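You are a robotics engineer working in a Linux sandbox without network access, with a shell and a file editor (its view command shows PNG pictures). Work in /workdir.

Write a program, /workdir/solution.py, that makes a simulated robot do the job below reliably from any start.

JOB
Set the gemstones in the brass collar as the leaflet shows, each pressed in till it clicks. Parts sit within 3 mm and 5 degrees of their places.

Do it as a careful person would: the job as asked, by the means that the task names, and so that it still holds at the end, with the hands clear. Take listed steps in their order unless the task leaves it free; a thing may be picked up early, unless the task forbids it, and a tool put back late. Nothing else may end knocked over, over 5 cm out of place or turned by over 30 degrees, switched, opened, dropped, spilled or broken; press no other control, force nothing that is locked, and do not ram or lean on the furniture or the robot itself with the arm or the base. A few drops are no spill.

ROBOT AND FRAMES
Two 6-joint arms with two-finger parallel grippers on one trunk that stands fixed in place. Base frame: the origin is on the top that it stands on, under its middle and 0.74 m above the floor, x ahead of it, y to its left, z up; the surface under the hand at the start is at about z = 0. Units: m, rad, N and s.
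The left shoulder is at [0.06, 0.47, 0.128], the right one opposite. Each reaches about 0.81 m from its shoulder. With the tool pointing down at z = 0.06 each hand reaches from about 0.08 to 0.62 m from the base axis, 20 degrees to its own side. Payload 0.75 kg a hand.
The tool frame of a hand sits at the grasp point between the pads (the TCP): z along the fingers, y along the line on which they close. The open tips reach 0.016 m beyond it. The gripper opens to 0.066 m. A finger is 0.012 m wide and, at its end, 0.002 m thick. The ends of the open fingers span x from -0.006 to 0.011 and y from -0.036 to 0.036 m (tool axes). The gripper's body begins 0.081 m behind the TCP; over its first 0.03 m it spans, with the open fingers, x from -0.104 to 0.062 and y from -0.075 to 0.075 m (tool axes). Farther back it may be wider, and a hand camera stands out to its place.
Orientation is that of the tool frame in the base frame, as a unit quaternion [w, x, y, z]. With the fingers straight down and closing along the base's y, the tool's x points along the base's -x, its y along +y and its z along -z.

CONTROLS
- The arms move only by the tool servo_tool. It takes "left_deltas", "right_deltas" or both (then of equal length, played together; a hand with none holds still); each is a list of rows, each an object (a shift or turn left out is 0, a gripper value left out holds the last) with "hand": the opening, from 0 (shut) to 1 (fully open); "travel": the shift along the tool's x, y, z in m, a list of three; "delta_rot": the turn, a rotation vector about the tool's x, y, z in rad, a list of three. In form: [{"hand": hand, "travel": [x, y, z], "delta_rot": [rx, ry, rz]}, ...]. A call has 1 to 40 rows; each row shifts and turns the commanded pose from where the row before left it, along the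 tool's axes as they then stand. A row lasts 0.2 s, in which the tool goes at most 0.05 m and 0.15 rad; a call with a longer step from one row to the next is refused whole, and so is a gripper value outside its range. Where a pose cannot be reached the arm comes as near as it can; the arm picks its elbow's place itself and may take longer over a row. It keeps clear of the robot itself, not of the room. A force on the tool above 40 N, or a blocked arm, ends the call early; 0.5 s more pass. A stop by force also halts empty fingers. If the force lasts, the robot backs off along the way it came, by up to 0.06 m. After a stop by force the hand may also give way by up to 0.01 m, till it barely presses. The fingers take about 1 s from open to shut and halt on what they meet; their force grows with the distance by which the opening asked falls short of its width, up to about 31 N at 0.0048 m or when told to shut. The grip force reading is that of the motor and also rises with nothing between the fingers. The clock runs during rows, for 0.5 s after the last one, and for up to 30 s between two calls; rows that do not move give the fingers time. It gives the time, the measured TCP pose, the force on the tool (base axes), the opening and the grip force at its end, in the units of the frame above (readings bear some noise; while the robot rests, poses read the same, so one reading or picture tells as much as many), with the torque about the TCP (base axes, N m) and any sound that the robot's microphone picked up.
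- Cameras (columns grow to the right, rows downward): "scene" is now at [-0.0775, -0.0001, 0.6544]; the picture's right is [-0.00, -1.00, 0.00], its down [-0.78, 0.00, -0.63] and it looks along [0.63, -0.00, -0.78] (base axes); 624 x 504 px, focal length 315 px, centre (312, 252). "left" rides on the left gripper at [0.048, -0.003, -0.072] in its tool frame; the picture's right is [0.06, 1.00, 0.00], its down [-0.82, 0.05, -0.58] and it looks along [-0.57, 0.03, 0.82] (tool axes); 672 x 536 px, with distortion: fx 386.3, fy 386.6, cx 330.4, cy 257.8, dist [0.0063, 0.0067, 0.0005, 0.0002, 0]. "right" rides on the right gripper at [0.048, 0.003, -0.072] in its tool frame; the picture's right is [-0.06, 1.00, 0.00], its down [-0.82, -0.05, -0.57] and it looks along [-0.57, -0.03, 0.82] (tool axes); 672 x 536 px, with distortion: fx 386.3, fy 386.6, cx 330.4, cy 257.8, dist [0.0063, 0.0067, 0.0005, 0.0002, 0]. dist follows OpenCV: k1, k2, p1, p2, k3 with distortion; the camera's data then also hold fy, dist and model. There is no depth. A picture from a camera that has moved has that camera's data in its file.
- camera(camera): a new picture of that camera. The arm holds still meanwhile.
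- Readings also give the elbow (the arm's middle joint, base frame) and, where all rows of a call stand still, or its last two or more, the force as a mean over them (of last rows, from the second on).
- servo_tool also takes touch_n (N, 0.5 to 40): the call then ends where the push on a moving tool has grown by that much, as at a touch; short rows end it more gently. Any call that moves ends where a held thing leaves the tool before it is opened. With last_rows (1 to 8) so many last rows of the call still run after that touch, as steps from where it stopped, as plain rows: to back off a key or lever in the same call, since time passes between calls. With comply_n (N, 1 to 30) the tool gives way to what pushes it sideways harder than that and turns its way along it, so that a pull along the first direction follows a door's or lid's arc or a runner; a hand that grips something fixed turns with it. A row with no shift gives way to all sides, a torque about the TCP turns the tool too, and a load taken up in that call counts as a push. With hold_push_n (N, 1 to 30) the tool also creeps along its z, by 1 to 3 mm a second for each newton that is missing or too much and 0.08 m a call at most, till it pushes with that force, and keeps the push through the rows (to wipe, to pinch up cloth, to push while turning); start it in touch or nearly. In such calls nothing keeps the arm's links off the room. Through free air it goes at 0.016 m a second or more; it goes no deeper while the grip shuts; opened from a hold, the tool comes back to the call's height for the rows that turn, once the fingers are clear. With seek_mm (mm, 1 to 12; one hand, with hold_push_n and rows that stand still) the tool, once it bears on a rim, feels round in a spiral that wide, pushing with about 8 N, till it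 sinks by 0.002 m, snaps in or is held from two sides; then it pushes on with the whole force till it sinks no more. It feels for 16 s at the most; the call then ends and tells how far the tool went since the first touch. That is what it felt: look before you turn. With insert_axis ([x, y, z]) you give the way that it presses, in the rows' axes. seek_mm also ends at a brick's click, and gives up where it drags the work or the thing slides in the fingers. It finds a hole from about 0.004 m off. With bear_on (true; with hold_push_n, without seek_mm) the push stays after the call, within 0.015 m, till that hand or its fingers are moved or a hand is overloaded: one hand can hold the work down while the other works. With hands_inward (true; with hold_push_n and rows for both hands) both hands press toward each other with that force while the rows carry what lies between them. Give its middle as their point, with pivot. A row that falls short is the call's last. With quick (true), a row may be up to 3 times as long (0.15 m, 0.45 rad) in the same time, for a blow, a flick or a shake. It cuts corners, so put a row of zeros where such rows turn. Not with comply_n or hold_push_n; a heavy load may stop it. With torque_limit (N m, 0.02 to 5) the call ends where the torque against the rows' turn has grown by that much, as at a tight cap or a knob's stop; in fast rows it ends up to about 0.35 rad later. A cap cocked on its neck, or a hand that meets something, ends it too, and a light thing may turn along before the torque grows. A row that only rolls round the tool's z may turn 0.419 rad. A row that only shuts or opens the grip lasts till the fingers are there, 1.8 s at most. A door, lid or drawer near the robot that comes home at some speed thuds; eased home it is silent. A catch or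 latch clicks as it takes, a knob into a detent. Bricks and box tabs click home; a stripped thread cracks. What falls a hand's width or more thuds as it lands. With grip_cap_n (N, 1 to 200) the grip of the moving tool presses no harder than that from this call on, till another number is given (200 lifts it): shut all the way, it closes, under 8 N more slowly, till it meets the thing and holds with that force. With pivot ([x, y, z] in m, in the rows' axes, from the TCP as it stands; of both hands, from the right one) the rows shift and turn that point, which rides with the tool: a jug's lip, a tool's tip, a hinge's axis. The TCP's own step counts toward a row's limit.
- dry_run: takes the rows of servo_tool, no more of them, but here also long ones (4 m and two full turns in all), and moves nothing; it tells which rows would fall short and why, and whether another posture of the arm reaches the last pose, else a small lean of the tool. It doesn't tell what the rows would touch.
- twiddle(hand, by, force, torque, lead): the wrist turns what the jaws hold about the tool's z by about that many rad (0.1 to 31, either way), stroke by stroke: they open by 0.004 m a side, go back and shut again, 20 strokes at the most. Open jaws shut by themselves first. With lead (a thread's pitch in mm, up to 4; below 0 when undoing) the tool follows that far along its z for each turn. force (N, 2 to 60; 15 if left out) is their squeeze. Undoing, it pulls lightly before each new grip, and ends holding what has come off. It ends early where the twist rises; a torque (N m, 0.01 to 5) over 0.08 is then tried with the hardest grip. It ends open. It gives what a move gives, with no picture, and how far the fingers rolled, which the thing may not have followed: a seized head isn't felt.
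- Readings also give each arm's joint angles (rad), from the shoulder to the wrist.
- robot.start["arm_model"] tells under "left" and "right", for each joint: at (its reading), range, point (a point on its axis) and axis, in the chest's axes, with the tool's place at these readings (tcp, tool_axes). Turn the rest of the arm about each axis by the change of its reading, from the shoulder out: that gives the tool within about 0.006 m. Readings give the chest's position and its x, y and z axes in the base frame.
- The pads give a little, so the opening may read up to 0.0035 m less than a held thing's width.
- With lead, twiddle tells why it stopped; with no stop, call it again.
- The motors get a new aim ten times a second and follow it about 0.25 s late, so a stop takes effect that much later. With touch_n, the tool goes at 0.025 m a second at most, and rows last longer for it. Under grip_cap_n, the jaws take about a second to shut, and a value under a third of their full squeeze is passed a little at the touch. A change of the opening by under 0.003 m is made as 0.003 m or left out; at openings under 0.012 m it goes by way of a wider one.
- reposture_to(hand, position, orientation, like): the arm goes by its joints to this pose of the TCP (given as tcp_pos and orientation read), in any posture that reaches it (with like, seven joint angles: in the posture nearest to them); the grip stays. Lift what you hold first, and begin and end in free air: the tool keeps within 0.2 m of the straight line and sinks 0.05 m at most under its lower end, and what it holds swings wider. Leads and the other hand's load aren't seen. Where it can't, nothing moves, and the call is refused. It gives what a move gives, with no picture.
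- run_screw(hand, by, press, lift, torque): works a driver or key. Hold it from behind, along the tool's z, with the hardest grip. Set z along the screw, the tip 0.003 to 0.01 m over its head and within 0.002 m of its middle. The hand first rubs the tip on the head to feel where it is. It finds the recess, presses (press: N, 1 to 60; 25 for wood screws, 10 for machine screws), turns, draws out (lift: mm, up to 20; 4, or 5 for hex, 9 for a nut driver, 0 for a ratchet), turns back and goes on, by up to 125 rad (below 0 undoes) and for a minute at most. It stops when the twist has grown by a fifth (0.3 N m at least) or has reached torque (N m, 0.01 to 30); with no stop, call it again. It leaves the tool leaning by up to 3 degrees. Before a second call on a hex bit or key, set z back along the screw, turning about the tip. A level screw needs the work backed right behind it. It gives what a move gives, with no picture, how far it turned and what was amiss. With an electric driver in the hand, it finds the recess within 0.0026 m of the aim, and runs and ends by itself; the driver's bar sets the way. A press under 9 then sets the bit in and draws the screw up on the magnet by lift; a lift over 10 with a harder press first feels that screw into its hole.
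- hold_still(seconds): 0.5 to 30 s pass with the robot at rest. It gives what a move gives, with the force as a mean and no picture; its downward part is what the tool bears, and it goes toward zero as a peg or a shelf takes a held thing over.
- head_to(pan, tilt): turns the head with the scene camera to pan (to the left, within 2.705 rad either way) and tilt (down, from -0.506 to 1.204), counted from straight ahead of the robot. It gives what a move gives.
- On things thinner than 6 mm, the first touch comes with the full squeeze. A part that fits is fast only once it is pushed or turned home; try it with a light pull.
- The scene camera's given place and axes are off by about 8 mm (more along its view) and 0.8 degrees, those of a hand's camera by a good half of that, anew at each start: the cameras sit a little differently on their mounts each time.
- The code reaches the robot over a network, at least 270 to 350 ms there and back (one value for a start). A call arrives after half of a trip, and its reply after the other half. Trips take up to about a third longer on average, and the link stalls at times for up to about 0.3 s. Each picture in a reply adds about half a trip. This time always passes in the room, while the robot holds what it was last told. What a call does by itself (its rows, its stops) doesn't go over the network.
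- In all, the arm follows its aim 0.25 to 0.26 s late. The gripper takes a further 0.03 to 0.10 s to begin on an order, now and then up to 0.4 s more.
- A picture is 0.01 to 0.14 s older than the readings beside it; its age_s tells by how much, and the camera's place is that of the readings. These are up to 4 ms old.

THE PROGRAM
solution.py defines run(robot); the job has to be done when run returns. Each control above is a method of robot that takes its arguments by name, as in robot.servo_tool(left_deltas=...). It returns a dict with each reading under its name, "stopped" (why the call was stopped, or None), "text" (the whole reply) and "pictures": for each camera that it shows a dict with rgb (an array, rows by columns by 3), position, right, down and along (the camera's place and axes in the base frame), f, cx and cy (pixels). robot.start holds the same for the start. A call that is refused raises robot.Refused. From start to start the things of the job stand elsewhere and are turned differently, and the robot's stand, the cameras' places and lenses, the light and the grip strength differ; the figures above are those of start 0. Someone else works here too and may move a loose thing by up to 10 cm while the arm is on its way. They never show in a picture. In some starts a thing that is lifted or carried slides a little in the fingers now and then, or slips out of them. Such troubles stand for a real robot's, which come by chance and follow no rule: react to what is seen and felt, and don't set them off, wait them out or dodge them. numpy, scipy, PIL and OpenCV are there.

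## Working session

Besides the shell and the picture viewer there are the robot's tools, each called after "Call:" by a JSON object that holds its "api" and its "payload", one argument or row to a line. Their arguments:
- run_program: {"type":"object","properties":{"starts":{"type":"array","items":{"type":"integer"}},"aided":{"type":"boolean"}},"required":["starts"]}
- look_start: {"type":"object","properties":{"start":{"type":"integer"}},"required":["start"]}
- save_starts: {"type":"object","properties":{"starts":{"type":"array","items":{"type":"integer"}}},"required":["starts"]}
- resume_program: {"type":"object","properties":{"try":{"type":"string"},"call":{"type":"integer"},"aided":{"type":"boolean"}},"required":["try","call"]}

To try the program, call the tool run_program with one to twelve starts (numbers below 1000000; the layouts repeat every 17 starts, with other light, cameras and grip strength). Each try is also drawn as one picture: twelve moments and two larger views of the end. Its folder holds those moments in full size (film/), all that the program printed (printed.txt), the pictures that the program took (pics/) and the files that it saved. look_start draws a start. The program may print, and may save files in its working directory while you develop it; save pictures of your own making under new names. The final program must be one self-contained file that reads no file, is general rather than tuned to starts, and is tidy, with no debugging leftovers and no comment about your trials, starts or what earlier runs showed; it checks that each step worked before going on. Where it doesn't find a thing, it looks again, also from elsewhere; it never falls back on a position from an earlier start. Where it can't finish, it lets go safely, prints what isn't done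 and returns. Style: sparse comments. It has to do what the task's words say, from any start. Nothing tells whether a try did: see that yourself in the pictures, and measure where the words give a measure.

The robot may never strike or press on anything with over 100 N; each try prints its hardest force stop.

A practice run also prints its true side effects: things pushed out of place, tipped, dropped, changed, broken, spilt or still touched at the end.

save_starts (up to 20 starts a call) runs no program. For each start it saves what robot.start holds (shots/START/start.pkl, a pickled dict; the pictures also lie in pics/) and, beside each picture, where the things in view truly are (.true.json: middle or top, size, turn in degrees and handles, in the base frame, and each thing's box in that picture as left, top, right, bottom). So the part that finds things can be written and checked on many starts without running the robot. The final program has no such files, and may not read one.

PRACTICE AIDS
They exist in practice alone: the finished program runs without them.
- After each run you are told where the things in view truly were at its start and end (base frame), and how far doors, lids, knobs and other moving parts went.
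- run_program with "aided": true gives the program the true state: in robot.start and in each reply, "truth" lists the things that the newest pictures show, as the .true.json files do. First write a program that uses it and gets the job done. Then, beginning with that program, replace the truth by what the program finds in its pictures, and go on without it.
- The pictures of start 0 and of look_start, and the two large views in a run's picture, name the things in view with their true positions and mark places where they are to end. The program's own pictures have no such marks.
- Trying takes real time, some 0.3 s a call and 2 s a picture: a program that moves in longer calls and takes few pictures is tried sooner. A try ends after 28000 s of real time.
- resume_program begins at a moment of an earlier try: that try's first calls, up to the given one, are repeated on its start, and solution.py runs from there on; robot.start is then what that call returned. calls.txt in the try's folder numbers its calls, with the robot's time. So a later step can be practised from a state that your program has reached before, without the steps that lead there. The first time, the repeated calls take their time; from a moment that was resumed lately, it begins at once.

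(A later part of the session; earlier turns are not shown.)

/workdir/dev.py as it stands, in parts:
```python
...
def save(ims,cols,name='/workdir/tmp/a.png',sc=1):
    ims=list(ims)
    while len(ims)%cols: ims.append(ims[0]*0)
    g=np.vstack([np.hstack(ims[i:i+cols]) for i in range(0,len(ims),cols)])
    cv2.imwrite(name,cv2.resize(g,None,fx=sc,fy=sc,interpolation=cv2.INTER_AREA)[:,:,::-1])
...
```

```bash
cd /workdir && cat >> dev.py <<'E'
def load(run):
    st,LOG,PLAY=pickle.load(open(run+'/log.pkl','rb'))
    files=sorted([f for f in glob.glob(run+'/pics/*.png') if not f.split('/')[-1].startswith('000_')],key=lambda f:int(f.split('/')[-1].split('_')[0]))
    F={};k=0
    for n,(name,kw,r) in enumerate(LOG,1):
        if name=='camera': F[n]=files[k];k+=1
    return st,LOG,PLAY,F
E
cat > show.py <<'E'
# show.py run cols scale n1 n2 ... | a-b   (call numbers of the notes); scale<0: crop about the fingers
from dev import *
run=glob.glob(f'runs/{sys.argv[1]}_*')[0];st,LOG,PLAY,F=load(run);ims=[];sc=float(sys.argv[3])
for a in sys.argv[4:]:
    lo,hi=(map(int,a.split('-')) if '-' in a else (int(a),int(a)))
    for n in F:
        if lo<=n<=hi:
            im=cv2.imread(F[n])[:,:,::-1]
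            if im.shape[:2]!=(536,672): im=cv2.copyMakeBorder(im,0,536-im.shape[0],0,672-im.shape[1],0)
            if sc<0: im=im[30:330,180:490]
            im=cv2.resize(im,None,fx=abs(sc),fy=abs(sc),interpolation=cv2.INTER_CUBIC if abs(sc)>1 else cv2.INTER_AREA)
            cv2.putText(im,f'{n} '+F[n].split('_')[-1][0],(5,im.shape[0]-8),0,0.7,(255,255,0),2);ims.append(im)
save(ims,int(sys.argv[2]))
E
python3 show.py 008 4 -1.5 44-117
```

```text
(no output)
```

View /workdir/tmp/a.png

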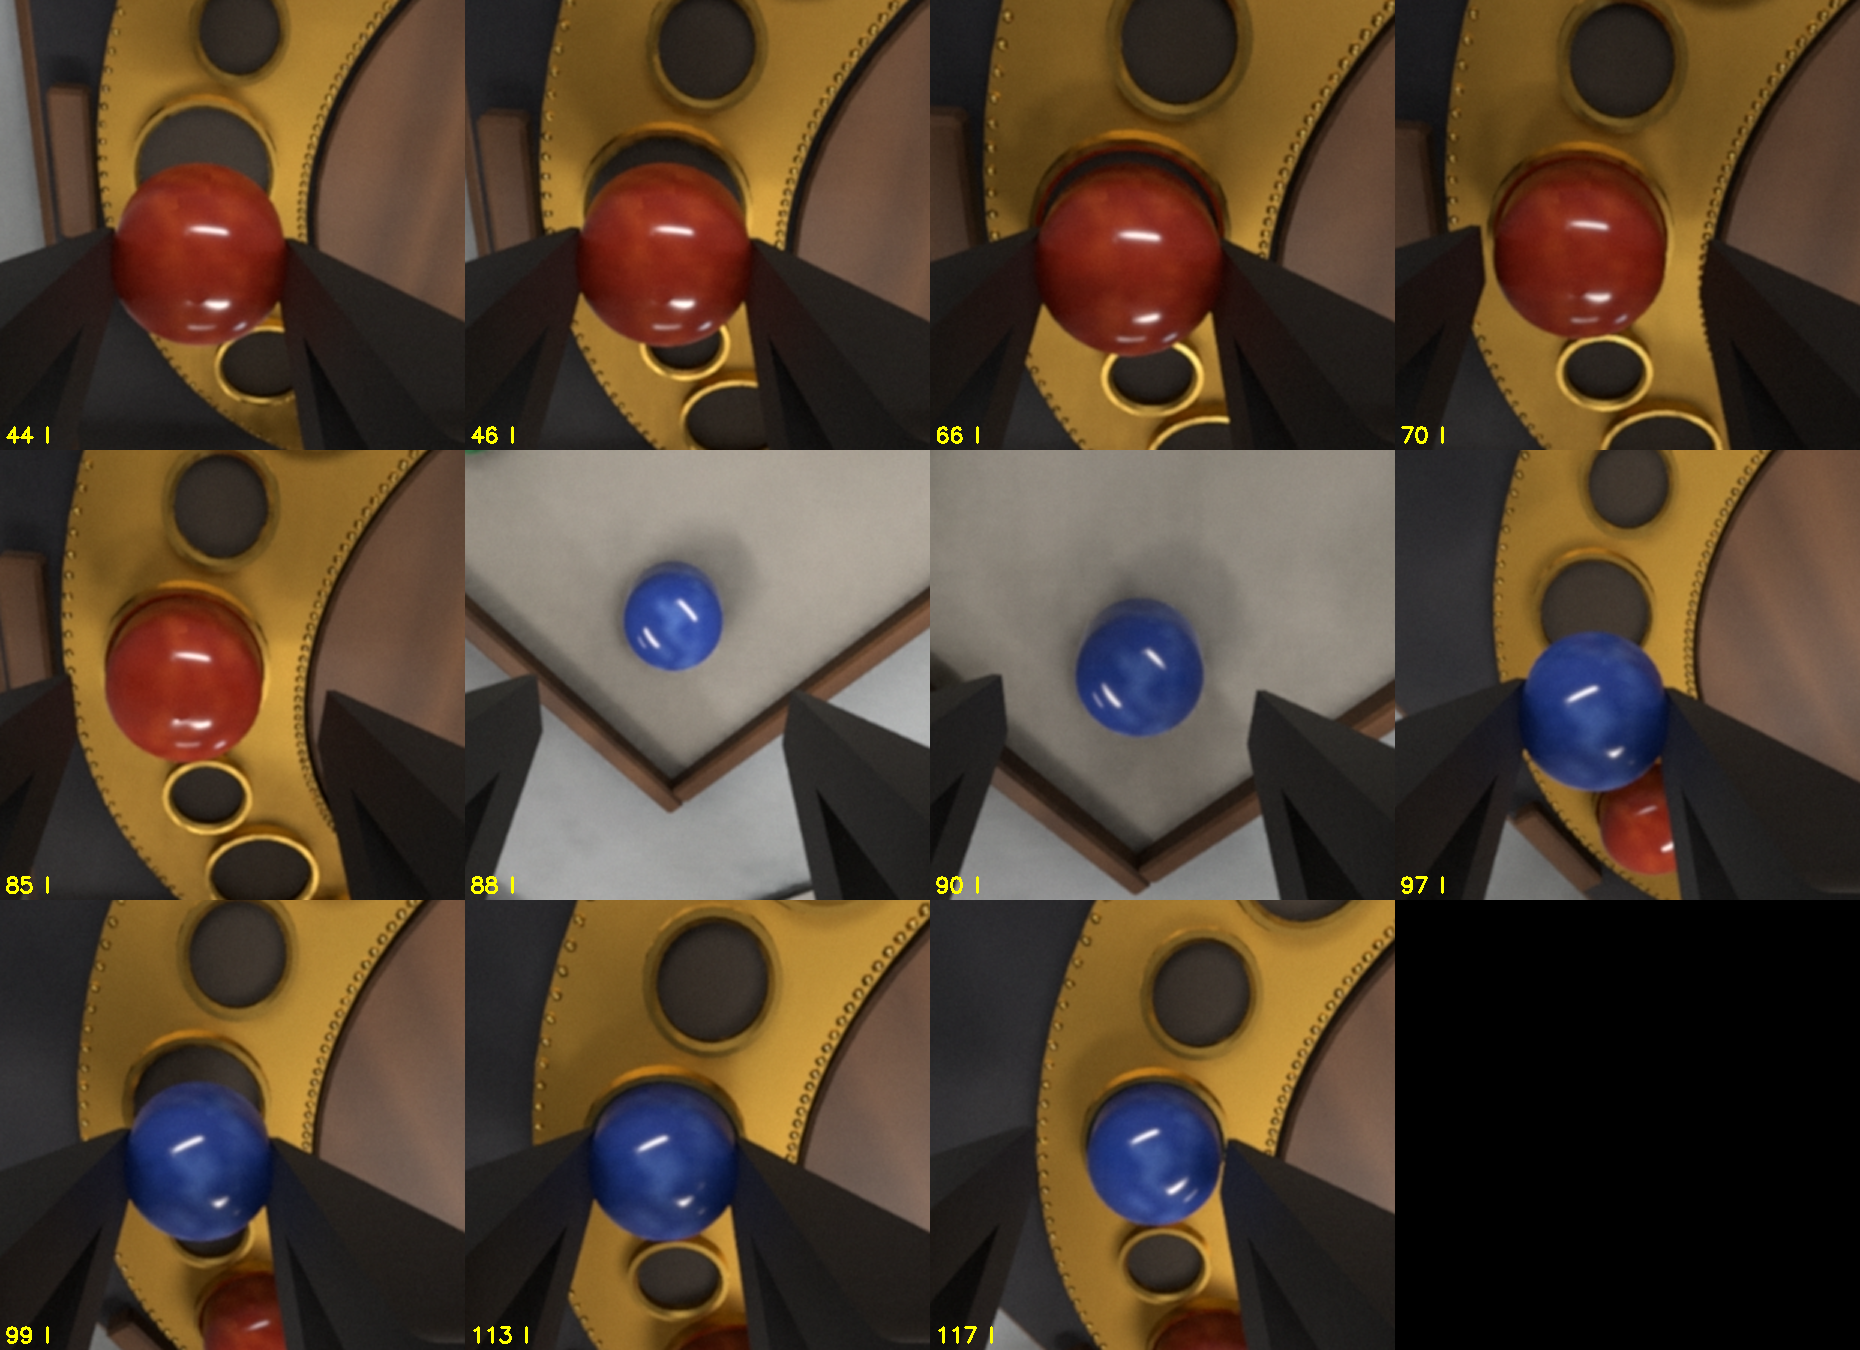

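```bash
cd /workdir && ls && wc -l src/* && cat build.sh && cat src/a_geom.py src/b_vision.py
```

```text
an1.py
an2.py
an3.py
an4.py
an5.py
an6.py
an7.py
ba.pkl
ba.py
ba2.py
build.sh
crop.py
dev.py
ex_head.py
fing.py
fing2.py
kin.py
mont.py
pics
plot.py
runs
shots
show.py
solution.py
src
src_v0
start0
t1.py
t2.py
t3.py
tmp
vis0.py
  111 src/a_geom.py
  340 src/b_vision.py
   48 src/c_model.py
  160 src/d_arm.py
  254 src/e_job.py
   45 src/x_exp.py
   66 src/z_dev.py
 1024 total
#!/bin/sh
# build.sh [dev [limit]]
cd /workdir
cat src/[a-y]_*.py > solution.py
if [ "$1" = dev ]; then sed "s/^_LIMIT = 99/_LIMIT = ${2:-99}/" src/z_dev.py >> solution.py; fi
python3 -m py_compile solution.py && rm -rf __pycache__
"""Sets the gemstones in the brass collar, in the leaflet's order, and presses each one home."""
import copy

import cv2
import numpy as np
from scipy.optimize import least_squares
from scipy.spatial.transform import Rotation

UP = np.array([0.0, 0.0, 1.0])
DOWN = np.diag([-1.0, 1.0, -1.0])
FINGERTIPS = np.array([0.0, 0.0, 0.016])
FULL_OPEN = 0.066

# Stones: radius, height of the straight wall, height of the dome.
STONES = {
    'red': (0.0140, 0.0090, 0.0080),
    'blue': (0.0115, 0.0090, 0.0067),
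    'green': (0.0095, 0.0090, 0.0055),
    'white': (0.0075, 0.0090, 0.0043),
}
# The leaflet: stones from the middle socket to either end, and its steps.
HALF_ROW = ['red', 'white', 'blue', 'white', 'green', 'white', 'green']
STEPS = [('red', 'blue'), ('green',), ('white',)]

# The collar, about its middle, with its gap toward +x.
HALF_SOCKETS = np.array([[-60.0, 0.0], [-54.68, 28.31], [-41.11, 50.81], [-20.69, 67.43],
                         [2.21, 75.72], [26.5, 76.08], [49.53, 68.22]]) / 1000
RIM_Z = 0.0235
PLATE_Z = 0.0215
SEAT_Z = 0.0208
LIP_Z = 0.0245
INNER_EDGE = (0.0228, 0.0596)
OUTER_EDGE = (0.0113, np.array([94.45, 94.6, 94.9, 95.0, 94.4, 93.0]) / 1000)
TRAY_Z = 0.005

SOCKETS = np.vstack([HALF_SOCKETS[:0:-1] * [1, -1], HALF_SOCKETS])
KINDS = HALF_ROW[:0:-1] + HALF_ROW


class Failed(Exception):
    pass


def rot(v):
    return cv2.Rodrigues(np.asarray(v, float))[0]


def log_rot(R):
    return Rotation.from_matrix(R).as_rotvec()


def from_quat(q):
    return Rotation.from_quat([q[1], q[2], q[3], q[0]]).as_matrix()


def to_quat(R):
    return np.roll(Rotation.from_matrix(R).as_quat(), 1).tolist()


def unit(v):
    v = np.asarray(v, float)
    return v / (np.linalg.norm(v, axis=-1, keepdims=True) + 1e-12)


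def wrap(a):
    return (a + np.pi) % (2 * np.pi) - np.pi


def upright(yaw):
    return rot(UP * yaw) @ DOWN


def circle(angles):
    return np.stack([np.cos(angles), np.sin(angles), 0 * angles], -1)


class Chain:
    """The kinematics of one arm, from the model that the robot gives at the start."""
    JOINTS = [0, 1, 3, 4, 5, 6]

    def __init__(self, start, side):
        model = start['arm_model'][side]
        pick = lambda key: np.array(model[key], float)[self.JOINTS]
        self.at, self.limits, self.axes = pick('at'), pick('range'), unit(pick('axis'))
        self.points = pick('point') + start['chest position']
        self.tcp = np.array(model['tcp']) + start['chest position']
        self.frame = Rotation.from_matrix(np.array(model['tool_axes']).T).as_matrix()

    def forward(self, q):
        R, t, points, axes = np.eye(3), np.zeros(3), [], []
        for point, axis, angle in zip(self.points, self.axes, q - self.at):
            points.append(R @ point + t)
            axes.append(R @ axis)
            turn = rot(axis * angle)
            t, R = t + R @ (point - turn @ point), R @ turn
        p = R @ self.tcp + t
        return p, R @ self.frame, np.vstack([np.cross(axes, p - points).T, np.transpose(axes)])


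def solve(forward, p, R, q, free=slice(None)):
    """Joint angles near q for a pose, or for a point if R is None; only the free joints move."""
    q = np.array(q, float)
    for _ in range(60):
        at, axes, J = forward(q)
        miss = p - at if R is None else np.r_[p - at, log_rot(R @ axes.T)]
        if np.abs(miss).max() < 2e-6:
            return q
        J = J[:len(miss), free]
        step = np.linalg.solve(J.T @ J + 1e-8 * np.eye(J.shape[1]), J.T @ miss)
        q[free] += step * min(1, 0.25 / np.abs(step).max())
    raise Failed('a place is out of reach')


class View:
    """A picture with the pose of its camera; hidden marks the pixels that are not to be used."""

    def __init__(self, picture):
        self.rgb = cv2.GaussianBlur(picture['rgb'].astype(np.float32), (0, 0), 0.7)
        self.K = np.array([[picture['f'], 0, picture['cx']],
                           [0, picture.get('fy', picture['f']), picture['cy']], [0, 0, 1.0]])
        self.dist = np.array(picture.get('dist', np.zeros(5)), float)
        self.p = np.array(picture['position'], float)
        self.R = Rotation.from_matrix(np.c_[picture['right'], picture['down'], picture['along']]).as_matrix()
        self.hidden = np.zeros(self.rgb.shape[:2], np.uint8)

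    def project(self, X, pose=None):
        p, R = pose or (self.p, self.R)
        c = (np.asarray(X) - p) @ R
        depth = np.maximum(c[..., 2], 0.005)
        x, y = np.clip(c[..., 0] / depth, -4, 4), np.clip(c[..., 1] / depth, -4, 4)
        r = x * x + y * y
        k1, k2, p1, p2, k3 = self.dist
        gain = 1 + r * (k1 + r * (k2 + r * k3))
        x, y = x * gain + 2 * p1 * x * y + p2 * (r + 2 * x * x), y * gain + p1 * (r + 2 * y * y) + 2 * p2 * x * y
        return np.stack([self.K[0, 0] * x + self.K[0, 2], self.K[1, 1] * y + self.K[1, 2]], -1)

    def on_plane(self, uv, z):
        flat = cv2.undistortPoints(np.asarray(uv, float).reshape(-1, 1, 2), self.K, self.dist)[:, 0]
        rays = np.c_[flat, np.ones(len(flat))] @ self.R.T
        return self.p + rays * ((z - self.p[2]) / np.minimum(rays[:, 2], -0.05))[:, None]

    def visible(self, uv, mask=None, border=4):
        mask = self.hidden if mask is None else mask
        h, w = mask.shape
        u, v = uv[..., 0], uv[..., 1]
        inside = (u > border) & (u < w - 1 - border) & (v > border) & (v < h - 1 - border)
        return inside & (mask[np.clip(v + 0.5, 0, h - 1).astype(int), np.clip(u + 0.5, 0, w - 1).astype(int)] == 0)

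    def cover(self, mask, X, margin, pose=None):
        hull = cv2.convexHull(np.round(self.project(X, pose)).astype(np.int32))
        cv2.fillConvexPoly(mask, hull, 1)
        cv2.polylines(mask, [hull], True, 1, 2 * margin)


def sample(image, uv):
    grid = uv.astype(np.float32).reshape(-1, uv.shape[-2], 2)
    values = cv2.remap(image, grid, None, cv2.INTER_LINEAR, borderMode=cv2.BORDER_REPLICATE)
    return values.reshape(uv.shape[:-1] + image.shape[2:])


def image_normals(view, X, outward, tangent, pose=None):
    uv = view.project(X, pose)
    along = view.project(X + 1e-4 * tangent, pose) - uv
    normal = unit(np.stack([along[..., 1], -along[..., 0]], -1))
    side = ((view.project(X + 1e-4 * outward, pose) - uv) * normal).sum(-1)
    return uv, normal * np.where(side < 0, -1, 1)[..., None]


def find_edges(image, uv, normal, reach):
    """The steepest rise (for colour, change) along each normal: its offset in pixels and its strength."""
    steps = np.arange(-reach - 1.5, reach + 1.6, 0.5)
    profile = sample(image, uv[:, None] + normal[:, None] * steps[:, None])
    rise = profile[:, 4:] - profile[:, :-4]
    if rise.ndim == 3:
        rise = np.linalg.norm(rise, axis=2)
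    steps = steps[2:-2]
    peaks = (rise[:, 1:-1] >= rise[:, :-2]) & (rise[:, 1:-1] >= rise[:, 2:])
    best = (rise[:, 1:-1] * peaks * (1 - 0.4 * (steps[1:-1] / reach) ** 2)).argmax(1) + 1
    rows = np.arange(len(uv))
    a, b, c = rise[rows, best - 1], rise[rows, best], rise[rows, best + 1]
    offset = steps[best] + 0.5 * np.clip(0.5 * (a - c) / np.minimum(a - 2 * b + c, -1e-6), -1, 1)
    return offset, b * peaks[rows, best - 1]


def robust_step(J, residual, weight, scale, prior, x):
    """Solves for a change of x with outliers weighed down; returns it, the data's information and the inliers."""
    step = np.zeros(len(x))
    for widen in (4, 2, 1.4, 1, 1):
        left = residual - J @ step
        w = weight / (1 + (left / (scale * widen)) ** 2) ** 2
        info = (J.T * w) @ J
        step = np.linalg.solve(info + prior, (J.T * w) @ residual - prior @ x)
    return step, info, np.abs(residual - J @ step) < 1.5 * scale


def moved(pose, x):
    return pose[0] + x[:3], rot(x[3:]) @ pose[1]


def fit_pose(view, image, outline, pose, prior, reaches, least):
    """Fits a camera's pose to the edges of outline(pose), which gives points, outward and tangent directions."""
    x = np.zeros(6)
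    for reach in reaches:
        now = moved(pose, x)
        X, outward, tangent = outline(now)
        if len(X) < 12:
            return None
        uv, normal = image_normals(view, X, outward, tangent, now)
        offset, strength = find_edges(image, uv, normal, reach)
        J = np.stack([((view.project(X, moved(now, d)) - uv) * normal).sum(1) / 1e-5 for d in 1e-5 * np.eye(6)], 1)
        weight = np.clip(strength / least - 1, 0, 1)
        step, info, inliers = robust_step(J, offset, weight, max(0.9, reach / 4), prior, x)
        x += step
    good = inliers & (weight > 0)
    return moved(pose, x), info, int(good.sum()), good.mean()


def finger_outline(width, sign):
    """A finger's corners in the tool frame: up its near edge, across its tip and up its far edge."""
    P = np.array([[9.0, 10.4, -4], [5, 1.6, 16], [5, 0, 16], [-5, 0, 16], [-15.7, 2.95, -14]]) / 1000
    P[:, 1] = sign * (P[:, 1] + width / 2)
    return P


def fit_mount(views, width, mount):
    """The pose of a hand's camera in the tool frame, from the fingers in its pictures."""
    X, outward, tangent = [], [], []
    for sign in (-1, 1):
        P = finger_outline(width, sign)
        for a, b, count, out in ((0, 1, 24, [1, 0, 0]), (2, 3, 14, [0, -sign, 0]), (3, 4, 24, [0, -sign, 0])):
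            X.append(P[a] + (P[b] - P[a]) * np.linspace(0.12, 0.88, count)[:, None])
            outward.append(np.tile(out, (count, 1)))
            tangent.append(np.tile(unit(P[b] - P[a]), (count, 1)))
    X, outward, tangent = np.vstack(X), np.vstack(outward), np.vstack(tangent)
    image = np.minimum(np.max([v.rgb.mean(2) for v in views], 0), 210)
    dark = (image < np.percentile(image[400:], 20) * 1.5 + 35).astype(np.float32)
    shifts = np.stack(np.meshgrid(*[np.arange(-0.012, 0.0121, 0.001)] * 3), -1).reshape(-1, 3)
    _, normal = image_normals(views[0], X, outward, tangent, mount)
    uv = views[0].project(X[::2] - shifts[:, None], mount)
    score = (sample(dark, uv - 3 * normal[::2]) - sample(dark, uv + 3 * normal[::2])).mean(1)
    start = mount[0] + shifts[score.argmax()], mount[1]
    prior = np.diag(1 / np.array([0.01] * 3 + [0.006] * 3) ** 2) * 0.3
    fit = fit_pose(views[0], image, lambda pose: (X, outward, tangent), start, prior, (8, 5, 3, 2), 10)
    return fit[0] if fit[3] > 0.6 else None


def hide_fingers(view, width, mount):
    for sign in (-1, 1):
        P = finger_outline(width, sign)
        uv = view.project(P, mount)
        near = uv[1] + unit(uv[0] - uv[1]) * 2000
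        far = uv[3] + unit(uv[4] - uv[3]) * 2000
        polygon = np.round(np.vstack([near, uv[1:4], far, [near[0], far[1]]])).astype(np.int32)
        cv2.fillPoly(view.hidden, [polygon], 1)
        cv2.polylines(view.hidden, [polygon], True, 1, 7)
        slider = np.array([[x, sign * (width / 2 + y), z] for x, z in ((0.031, -0.04), (0, -0.05))
                           for y in (0.014, 0.09)])
        view.cover(view.hidden, slider, 3, mount)


def silhouette(kind, base, axis, eye, count=40):
    """Points on the outlines of stones, as seen from eye, and the surface normals there."""
    radius, wall, dome = STONES[kind]
    base = np.asarray(base, float)[..., None, :]
    sight = unit(base + axis * wall / 2 - eye)
    across = unit(np.cross(sight, axis + [1e-6, 2e-6, 0]))
    angles = (np.arange(count)[:, None] + 0.5) * 2 * np.pi / count
    rim = np.cos(angles) * across + np.sin(angles) * np.cross(across, sight)
    normal = rim
    for _ in range(3):
        rise = normal @ axis
        flat = normal - rise[..., None] * axis
        top = np.maximum(rise, 0)[..., None]
        size = np.sqrt(radius ** 2 * (flat ** 2).sum(-1, keepdims=True) + (dome * top) ** 2) + 1e-12
        X = base + (radius ** 2 * flat + dome ** 2 * top * axis) / size + (top > 0) * wall * axis
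        ray = X - eye
        normal = unit(rim - sight * ((rim * ray).sum(-1) / (sight * ray).sum(-1))[..., None])
    return X, normal


def even_silhouette(kind, base, axis, eye, count=72):
    X, normal = silhouette(kind, base, axis, eye, 96)
    both = np.hstack([X, normal])
    both = np.vstack([both, both[:1]])
    rays = unit(both[:, :3] - eye)
    arc = np.r_[0, np.cumsum(np.linalg.norm(np.diff(rays, axis=0), axis=1))]
    at = np.linspace(0, arc[-1], count, endpoint=False)
    both = np.stack([np.interp(at, arc, column) for column in both.T], 1)
    return both[:, :3], unit(both[:, 3:])


def tint(rgb, kind):
    """How far the colour of pixels leans toward a kind of stone; above 0 it may be that kind."""
    r, g, b = np.moveaxis(np.log(rgb + 8), -1, 0)
    if kind == 'red':
        return r - np.maximum(g, b) - 0.47
    if kind == 'green':
        return g - np.maximum(r, b - 0.15) - 0.1
    if kind == 'blue':
        return b - np.maximum(r + 0.15, g + 0.05) - 0.1
    return np.minimum(0.62 - np.abs(r - b - 0.15), 0.6 - 2 * np.abs(r - g - 0.04))


def likeness(rgb, kind):
    return np.clip(tint(rgb, kind) / 0.2, 0, 1)


def apparent_radius(view, kind, base):
    return STONES[kind][0] * view.K[0, 0] / np.linalg.norm(base - view.p)


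def stone_scores(view, kind, bases, axis, mask, gap):
    """How well the picture shows a stone at each of the given places."""
    X, outward = silhouette(kind, bases, axis, view.p, 24)
    uv, normal = image_normals(view, X, outward, np.cross(outward, unit(X - view.p)))
    seen = view.visible(uv, mask)
    inner, outer = sample(view.rgb, uv - gap * normal), sample(view.rgb, uv + gap * normal)
    if kind == 'white':
        step = np.log(inner + 12) - np.log(outer + 12)
        bright = step.mean(-1)
        hue = np.linalg.norm(step - bright[..., None], axis=-1)
        score = np.tanh((np.maximum(bright, -0.5 * bright) + 2 * hue) / 0.3) * likeness(inner, kind)
    else:
        score = np.tanh((tint(inner, kind) - tint(outer, kind)) / 0.25)
    core = likeness(sample(view.rgb, (uv + uv.mean(-2, keepdims=True)) / 2), kind).mean(-1)
    return (score * seen).sum(-1) / np.maximum(seen.sum(-1), 18) * np.minimum(2 * core, 1)


class Sighting:
    """A stone fitted to its outline: the middle of its foot, the fit's information and how sure it is."""

    def __init__(self, view, kind, base, axis, spread, mask):
        prior, x = np.linalg.inv(spread) * 0.5, np.zeros(3)
        size = apparent_radius(view, kind, base)
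        for reach in (max(3, round(size / 7)), 3, 2.5, 2):
            X, outward = even_silhouette(kind, base + x, axis, view.p)
            uv, normal = image_normals(view, X, outward, np.cross(outward, unit(X - view.p)))
            offset, strength = find_edges(view.rgb, uv, normal, reach)
            seen = view.visible(uv, mask)
            weight = np.clip((strength - 5) / 15, 0, 1) * seen
            J = np.stack([((view.project(X + d) - uv) * normal).sum(1) / 1e-5 for d in 1e-5 * np.eye(3)], 1)
            step, self.info, inliers = robust_step(J, offset, weight, max(1.0, reach / 3), prior, x)
            x += step
        self.kind, self.base = kind, base + x
        self.outline = (inliers & (weight > 0)).sum() / max(seen.sum(), 50)
        self.score = stone_scores(view, kind, self.base, axis, mask, max(2.5, size / 8))
        self.sure = self.outline > 0.75 and self.score > 0.55


def search_stone(view, kind, base, axis, mask, ways, reach, spread):
    """The best sighting of a stone within reach of base, along the given ways."""
    radius = STONES[kind][0]
    steps = np.linspace(-reach, reach, 2 * int(np.ceil(7 * reach / radius)) + 1)
    bases = base + np.stack(np.meshgrid(*[steps] * len(ways)), -1).reshape(-1, len(ways)) @ np.array(ways)
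    scores = stone_scores(view, kind, bases, axis, mask, max(2, apparent_radius(view, kind, base) / 6))
    near = np.linalg.norm(bases - bases[scores.argmax()], axis=1) < 0.4 * radius
    weight = np.exp(30 * (scores - scores.max())) * near
    return Sighting(view, kind, weight @ bases / weight.sum(), axis, spread, mask)


def spot_stones(view, kind, z, mask):
    """Sightings of the stones of a kind that stand at about height z."""
    cell = 0.0015
    radius, wall, dome = STONES[kind]
    steps = np.arange(-1.3, 1.3, cell / (view.p[2] - z)) * (view.p[2] - z)
    grid = np.stack([*np.meshgrid(view.p[0] + steps, view.p[1] + steps), np.full((len(steps),) * 2, z)], -1)
    uv = view.project(grid + UP * (wall + dome) / 2)
    rgb = sample(view.rgb, uv)
    look = np.log(rgb.min(2) + 12) if kind == 'white' else likeness(rgb, kind)
    size = radius / cell
    response = cv2.GaussianBlur(look, (0, 0), 0.55 * size) - cv2.GaussianBlur(look, (0, 0), 1.2 * size)
    peaks = (response == cv2.dilate(response, np.ones((9, 9)))) & (response > 0.06) & view.visible(uv, mask)
    found = [search_stone(view, kind, base, UP, mask, np.eye(3)[:2], 0.003, np.eye(3) * 0.01 ** 2)
             for base in grid[peaks][np.argsort(-response[peaks])[:25]]]
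    return [stone for stone in found if stone.sure]


def collar_frame(place):
    return np.array([place[0], place[1], place[3]]), rot(UP * place[2])


def collar_outline(eye, empty):
    """The edges of the brass in the collar's frame, as seen from eye: points, directions into it, tangents."""
    X, inward = [], []
    for k in empty:
        radius = STONES[KINDS[k]][0]
        out = circle(np.linspace(0, 2 * np.pi, int(radius * 3200), endpoint=False))
        middle = np.r_[SOCKETS[k], RIM_Z]
        slope = ((middle + radius * out - eye) * out).sum(1) / (eye[2] - RIM_Z)
        X.append(middle + out * (radius + np.interp(slope, RIM_SLOPES, RIM_SHIFTS))[:, None])
        inward.append(out)
    angles = np.arange(-2.0, 2.01, 0.04)
    out = circle(np.pi + angles)
    X.append([INNER_EDGE[0], 0, PLATE_Z] + out * INNER_EDGE[1])
    inward.append(out)
    angles = np.arange(-2.0, 2.01, 0.03)
    out = circle(np.pi + angles)
    radius = np.interp(np.abs(angles), np.linspace(0, 2, len(OUTER_EDGE[1])), OUTER_EDGE[1])
    X.append([OUTER_EDGE[0], 0, PLATE_Z] + out * radius[:, None])
    inward.append(-out)
    X, inward = np.vstack(X), np.vstack(inward)
    return X, inward, np.cross(UP, inward)


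RIM_SLOPES = np.array([-1.6, -1, -0.5, -0.2, 0, 0.2, 0.5, 1, 1.6])
RIM_SHIFTS = np.array([-0.86, -0.3, 0.23, 0.46, 0.1, 0.04, -0.11, -0.42, -1.13]) / 1000


def brass_image(view):
    return view.rgb @ np.float32([0.5, 0.5, -0.6])


def fit_collar(view, pose, filled, spread, reaches, mask):
    """The camera's pose in the collar's frame, from a guess that is good to spread (m, rad)."""
    empty = [k for k in range(len(KINDS)) if k not in filled]

    def outline(now):
        covered = mask.copy()
        for k in filled:
            X, _ = silhouette(KINDS[k], np.r_[SOCKETS[k], SEAT_Z], UP, now[0], 24)
            view.cover(covered, X, 5, now)
        X, inward, tangent = collar_outline(now[0], empty)
        seen = view.visible(view.project(X, now), covered) & (np.linalg.norm(X - now[0], axis=1) < 2.2 * now[0][2])
        return X[seen], inward[seen], tangent[seen]

    prior = np.diag(1 / np.repeat(spread, 3) ** 2)
    return fit_pose(view, brass_image(view), outline, pose, prior, reaches, 8)


def spot_collar(view):
    """A rough place (x, y, turn) of the collar, by matching its shape in a view from above."""
    cell = 0.002
    xs, ys = np.arange(-0.05, 0.65, cell), np.arange(-0.45, 0.45, cell)
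    uv = view.project(np.stack([*np.meshgrid(xs, ys), np.full((len(ys), len(xs)), RIM_Z)], -1))
    r, g, b = np.moveaxis(np.log(sample(view.rgb, uv) + 8), -1, 0)
    brass = (g - b > 0.5) & (r - g > -0.05) & (r - g < 0.45)
    image = (np.where(brass, 1.0, -0.6) * view.visible(uv)).astype(np.float32)
    grid = np.stack(np.meshgrid(*[np.arange(-60, 61) * cell] * 2), -1)
    best = (0, None)
    for turn in np.radians(np.arange(-180, 180, 4)):
        P = grid @ rot(UP * turn)[:2, :2]
        outer = np.linalg.norm(P - [OUTER_EDGE[0], 0], axis=-1) - OUTER_EDGE[1][0]
        shape = (outer < 0) & (np.linalg.norm(P - [INNER_EDGE[0], 0], axis=-1) > INNER_EDGE[1]) & (P[..., 0] < 0.072)
        for middle, kind in zip(SOCKETS, KINDS):
            shape &= np.linalg.norm(P - middle, axis=-1) > STONES[kind][0]
        template = np.where(shape, 1.0, -0.3 * (outer < 0.008)).astype(np.float32)
        match = cv2.matchTemplate(image, template, cv2.TM_CCORR) / (template * np.where(shape, 1, -0.6)).sum()
        _, score, _, (i, j) = cv2.minMaxLoc(match)
        if score > best[0]:
            best = score, np.array([xs[i + 60], ys[j + 60], turn, 0])
    return best
```

```bash
cd /workdir && cat src/c_model.py src/d_arm.py
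```

```text
class Model:
    """A Kalman filter for the errors of both arms, the place of the collar and that of the stone in question.

    An arm's errors are six joint offsets, three sags under gravity, and a shift and a turn of its fingers."""
    ARM = {'left': slice(0, 15), 'right': slice(15, 30)}
    COLLAR = slice(30, 34)
    STONE = slice(34, 37)

    def __init__(self):
        mean = np.r_[np.zeros(6), 10, -15, 1, 3, np.zeros(5)] / 1000
        spread = np.r_[20, 20, 25, 40, 40, 40, 12, 12, 12, 1.5, 1.5, 1.5, 6, 6, 6] / 1000
        self.x = np.r_[mean, mean, np.zeros(7)]
        self.P = np.diag(np.r_[spread, spread, np.ones(7)] ** 2)

    def restart(self, part, value, spread):
        self.x[part] = value
        self.P[part, :] = self.P[:, part] = 0
        self.P[part, part] = np.diag(np.square(spread))

    def drift(self, side, way):
        joints = np.arange(6) + self.ARM[side].start
        self.P[joints, joints] += 0.0015 ** 2 * np.abs(way)

    def update(self, misfit, info, noise, limit):
        """Takes in a measurement, unless it lies over limit standard deviations from what is expected."""
        covariance = np.linalg.inv(info / 9 + np.eye(len(info))) + noise
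        x = self.x
        for _ in range(2):
            miss = misfit(x)
            H = np.stack([(misfit(x + d) - miss) / 1e-6 for d in 1e-6 * np.eye(len(x))], 1)
            surprise = H @ (x - self.x) - miss
            inverse = np.linalg.inv(H @ self.P @ H.T + covariance)
            gain = self.P @ H.T @ inverse
            x = self.x + gain @ surprise
        if surprise @ inverse @ surprise > limit ** 2:
            return False
        keep = np.eye(len(x)) - gain @ H
        self.x, self.P = x, keep @ self.P @ keep.T + gain @ covariance @ gain.T
        return True

    def on_collar(self, point):
        origin, R = collar_frame(self.x[self.COLLAR])
        return origin + R @ point

    def seat(self, k):
        return self.on_collar(np.r_[SOCKETS[k], SEAT_Z])


class Arm:
    """One arm with its camera. Its joints stick within a band about the command, which every move allows for."""
    WRIST = [3, 4]

    def __init__(self, robot, side, model):
        self.robot, self.side, self.model = robot, side, model
        self.sign = 1 if side == 'left' else -1
        self.chain = Chain(robot.start, side)
        self.shoulder = self.chain.points[0]
        self.clicked = False
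        self.read(robot.start)
        self.command, self.anchored = self.q, False
        view = View(robot.start['pictures'][side])
        p, R, _ = self.chain.forward(self.q)
        self.given_mount = self.mount = R.T @ (view.p - p), R.T @ view.R

    def read(self, reply):
        p, R = np.array(reply[self.side + '_tcp_pos']), from_quat(reply[self.side + '_orientation'])
        self.q = solve(self.chain.forward, p, R, np.array(reply[self.side + '_joint angles'])[Chain.JOINTS])
        self.width = reply[self.side + '_grip_width']
        self.text = reply['text'].lower()
        self.clicked |= any(sound in self.text.partition('heard:')[2] for sound in ('snap', 'click'))

    def hand(self, q, point=FINGERTIPS, x=None):
        """The true place of a point of the hand, the hand's axes and the Jacobian, at given joint readings."""
        errors = (self.model.x if x is None else x)[Model.ARM[self.side]]
        sag = np.zeros(6)
        sag[[1, 2, 4]] = errors[6:9] * self.chain.forward(q)[2][2, [1, 2, 4]]
        p, R, J = self.chain.forward(q + errors[:6] + sag)
        axes = R @ rot(errors[12:])
        lever = R @ (errors[9:12] + FINGERTIPS) + axes @ (point - FINGERTIPS)
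        J[:3] += np.cross(J[3:].T, lever).T
        return p + lever, axes, J

    def where(self, point=FINGERTIPS):
        return self.hand(self.q, point)[0]

    def joints_for(self, p, R, point=FINGERTIPS):
        q = solve(lambda q: self.hand(q, point), p, R, self.q)
        q[5] = wrap(q[5])
        if (np.abs(q - self.chain.limits.mean(1)) > np.ptp(self.chain.limits, axis=1) / 2 - 0.06).any():
            raise Failed('a place is out of reach')
        return q

    def camera(self, q, x=None):
        p, R, _ = self.hand(q, self.mount[0], x)
        return p, R @ self.mount[1]

    def look(self):
        view = View(self.robot.camera(camera=self.side)['pictures'][self.side])
        R = view.R @ self.given_mount[1].T
        view.q = solve(self.chain.forward, view.p - R @ self.given_mount[0], R, self.q)
        view.p, view.R = self.camera(view.q)
        hide_fingers(view, self.width, self.mount)
        return view

    def band(self, q):
        """By how much each joint is past its command while it rises, and while it falls."""
        reach = np.linalg.norm((self.chain.forward(q)[0] - self.shoulder)[:2])
        return (np.array([-3, 22 * reach - 6, 30 * reach - 12, -2, -4, -4]) / 1000,
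                np.array([3, 70 * reach + 8, 15 * reach + 11, 2, 4, 4]) / 1000)

    def anchor(self):
        """Ties the robot's commanded pose to a known one, close to where the arm is."""
        command = self.q - np.mean(self.band(self.q), 0)
        p, R, _ = self.chain.forward(command)
        self.read(self.robot.reposture_to(hand=self.side, position=p.tolist(), orientation=to_quat(R),
                                          like=np.insert(command, 2, 0).tolist()))
        self.command, self.anchored = command, True

    def servo(self, rows, **options):
        before = self.q
        reply = self.robot.servo_tool(**{self.side + '_deltas': rows}, **options)
        self.read(reply)
        self.model.drift(self.side, self.q - before)
        done = not reply['stopped'] and 'out of reach' not in self.text
        if options or not done:
            self.command, self.anchored = self.q - np.mean(self.band(self.q), 0), False
        return done

    def send(self, commands, opening=None):
        """Plays joint commands as rows, and tells whether all of them ran."""
        rows = []
        p, R, _ = self.chain.forward(self.command)
        for a, b in zip([self.command] + commands, commands):
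            count = int(np.abs(b - a).max() / 0.13) + 1
            for k in range(1, count + 1):
                to, axes, _ = self.chain.forward(a + (b - a) * k / count)
                rows.append({'travel': (R.T @ (to - p)).tolist(), 'delta_rot': log_rot(R.T @ axes).tolist()})
                p, R = to, axes
        if opening is not None:
            rows[0]['hand'] = float(np.clip(opening / FULL_OPEN, 0, 1))
        self.command = commands[-1]
        return all(self.servo(rows[k:k + 40]) for k in range(0, len(rows), 40))

    def follow(self, path, opening=None, fine=False):
        """Moves the joints along a path, leading each by the band in which it sticks."""
        command, at, commands = self.command, self.q, []
        lag = self.q - self.command
        for q in path:
            rising, falling = self.band(q)
            if fine:
                rising, falling = np.minimum(rising + 0.001, lag), np.maximum(falling - 0.001, lag)
            way = np.sign(q - at) * (np.abs(q - at) > 0.0003)
            command = np.where(way > 0, q - rising, np.where(way < 0, q - falling, command))
            at = np.where(way != 0, q, at)
            commands.append(command)
        return self.send(commands + [command], opening)

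    def move(self, p, R=None, point=FINGERTIPS, opening=None, speed=0.025):
        """Takes a point of the hand to p along a straight line."""
        forward = lambda q: self.hand(q, point)
        start, axes, _ = forward(self.q)
        goal = self.joints_for(p, axes if R is None else R, point)
        turn = np.linalg.norm((goal - self.q)[[0, 5]], 1)
        count = int(np.clip(1.3 * max(np.linalg.norm(p - start) / speed, turn / 0.1), 2, 36))
        times = np.arange(1, count + 1) / count
        path = []
        for share in times - 0.3 * np.sin(2 * np.pi * times) / (2 * np.pi):
            near = self.q + share * (goal - self.q)
            path.append(solve(forward, start + share * (p - start), forward(near)[1], near))
        return self.follow(path, opening)

    def landing(self, p, point):
        """The joints at which the point is at p, if only the shoulder and the wrist move."""
        return solve(lambda q: self.hand(q, point), p, None, self.q, [1] + self.WRIST)

    def aim(self, p, point, tolerance):
        """Turns the wrist till lowering the shoulder alone brings the point to p."""
        for _ in range(6):
            way = (self.landing(p, point) - self.q) * np.isin(np.arange(6), self.WRIST)
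            misses = np.abs(way) * np.linalg.norm(self.hand(self.q, point)[2][:3], axis=0)
            if np.linalg.norm(misses) < tolerance:
                return True
            self.follow([self.q + way * (misses > tolerance / 2)], fine=True)
        return False

    def lower(self, z, point):
        """Lowers the point to height z by the shoulder alone."""
        for _ in range(3):
            p, _, J = self.hand(self.q, point)
            if p[2] < z + 0.0005:
                return True
            way = np.eye(6)[1] * (z - p[2]) / J[2, 1]
            count = int((p[2] - z) / 0.003) + 1
            self.follow([self.q + way * k / count for k in range(1, count + 1)], fine=True)
        return self.where(point)[2] < z + 0.001

    def press(self, forces):
        """Presses harder step by step, till the click is heard."""
        for force in forces:
            done = self.servo([{'travel': [0, 0, 0]}] * 10, hold_push_n=force)
            if self.clicked or not done:
                break
        return self.clicked

    def grip(self, opening):
        self.send([self.command] * 3, opening)
```

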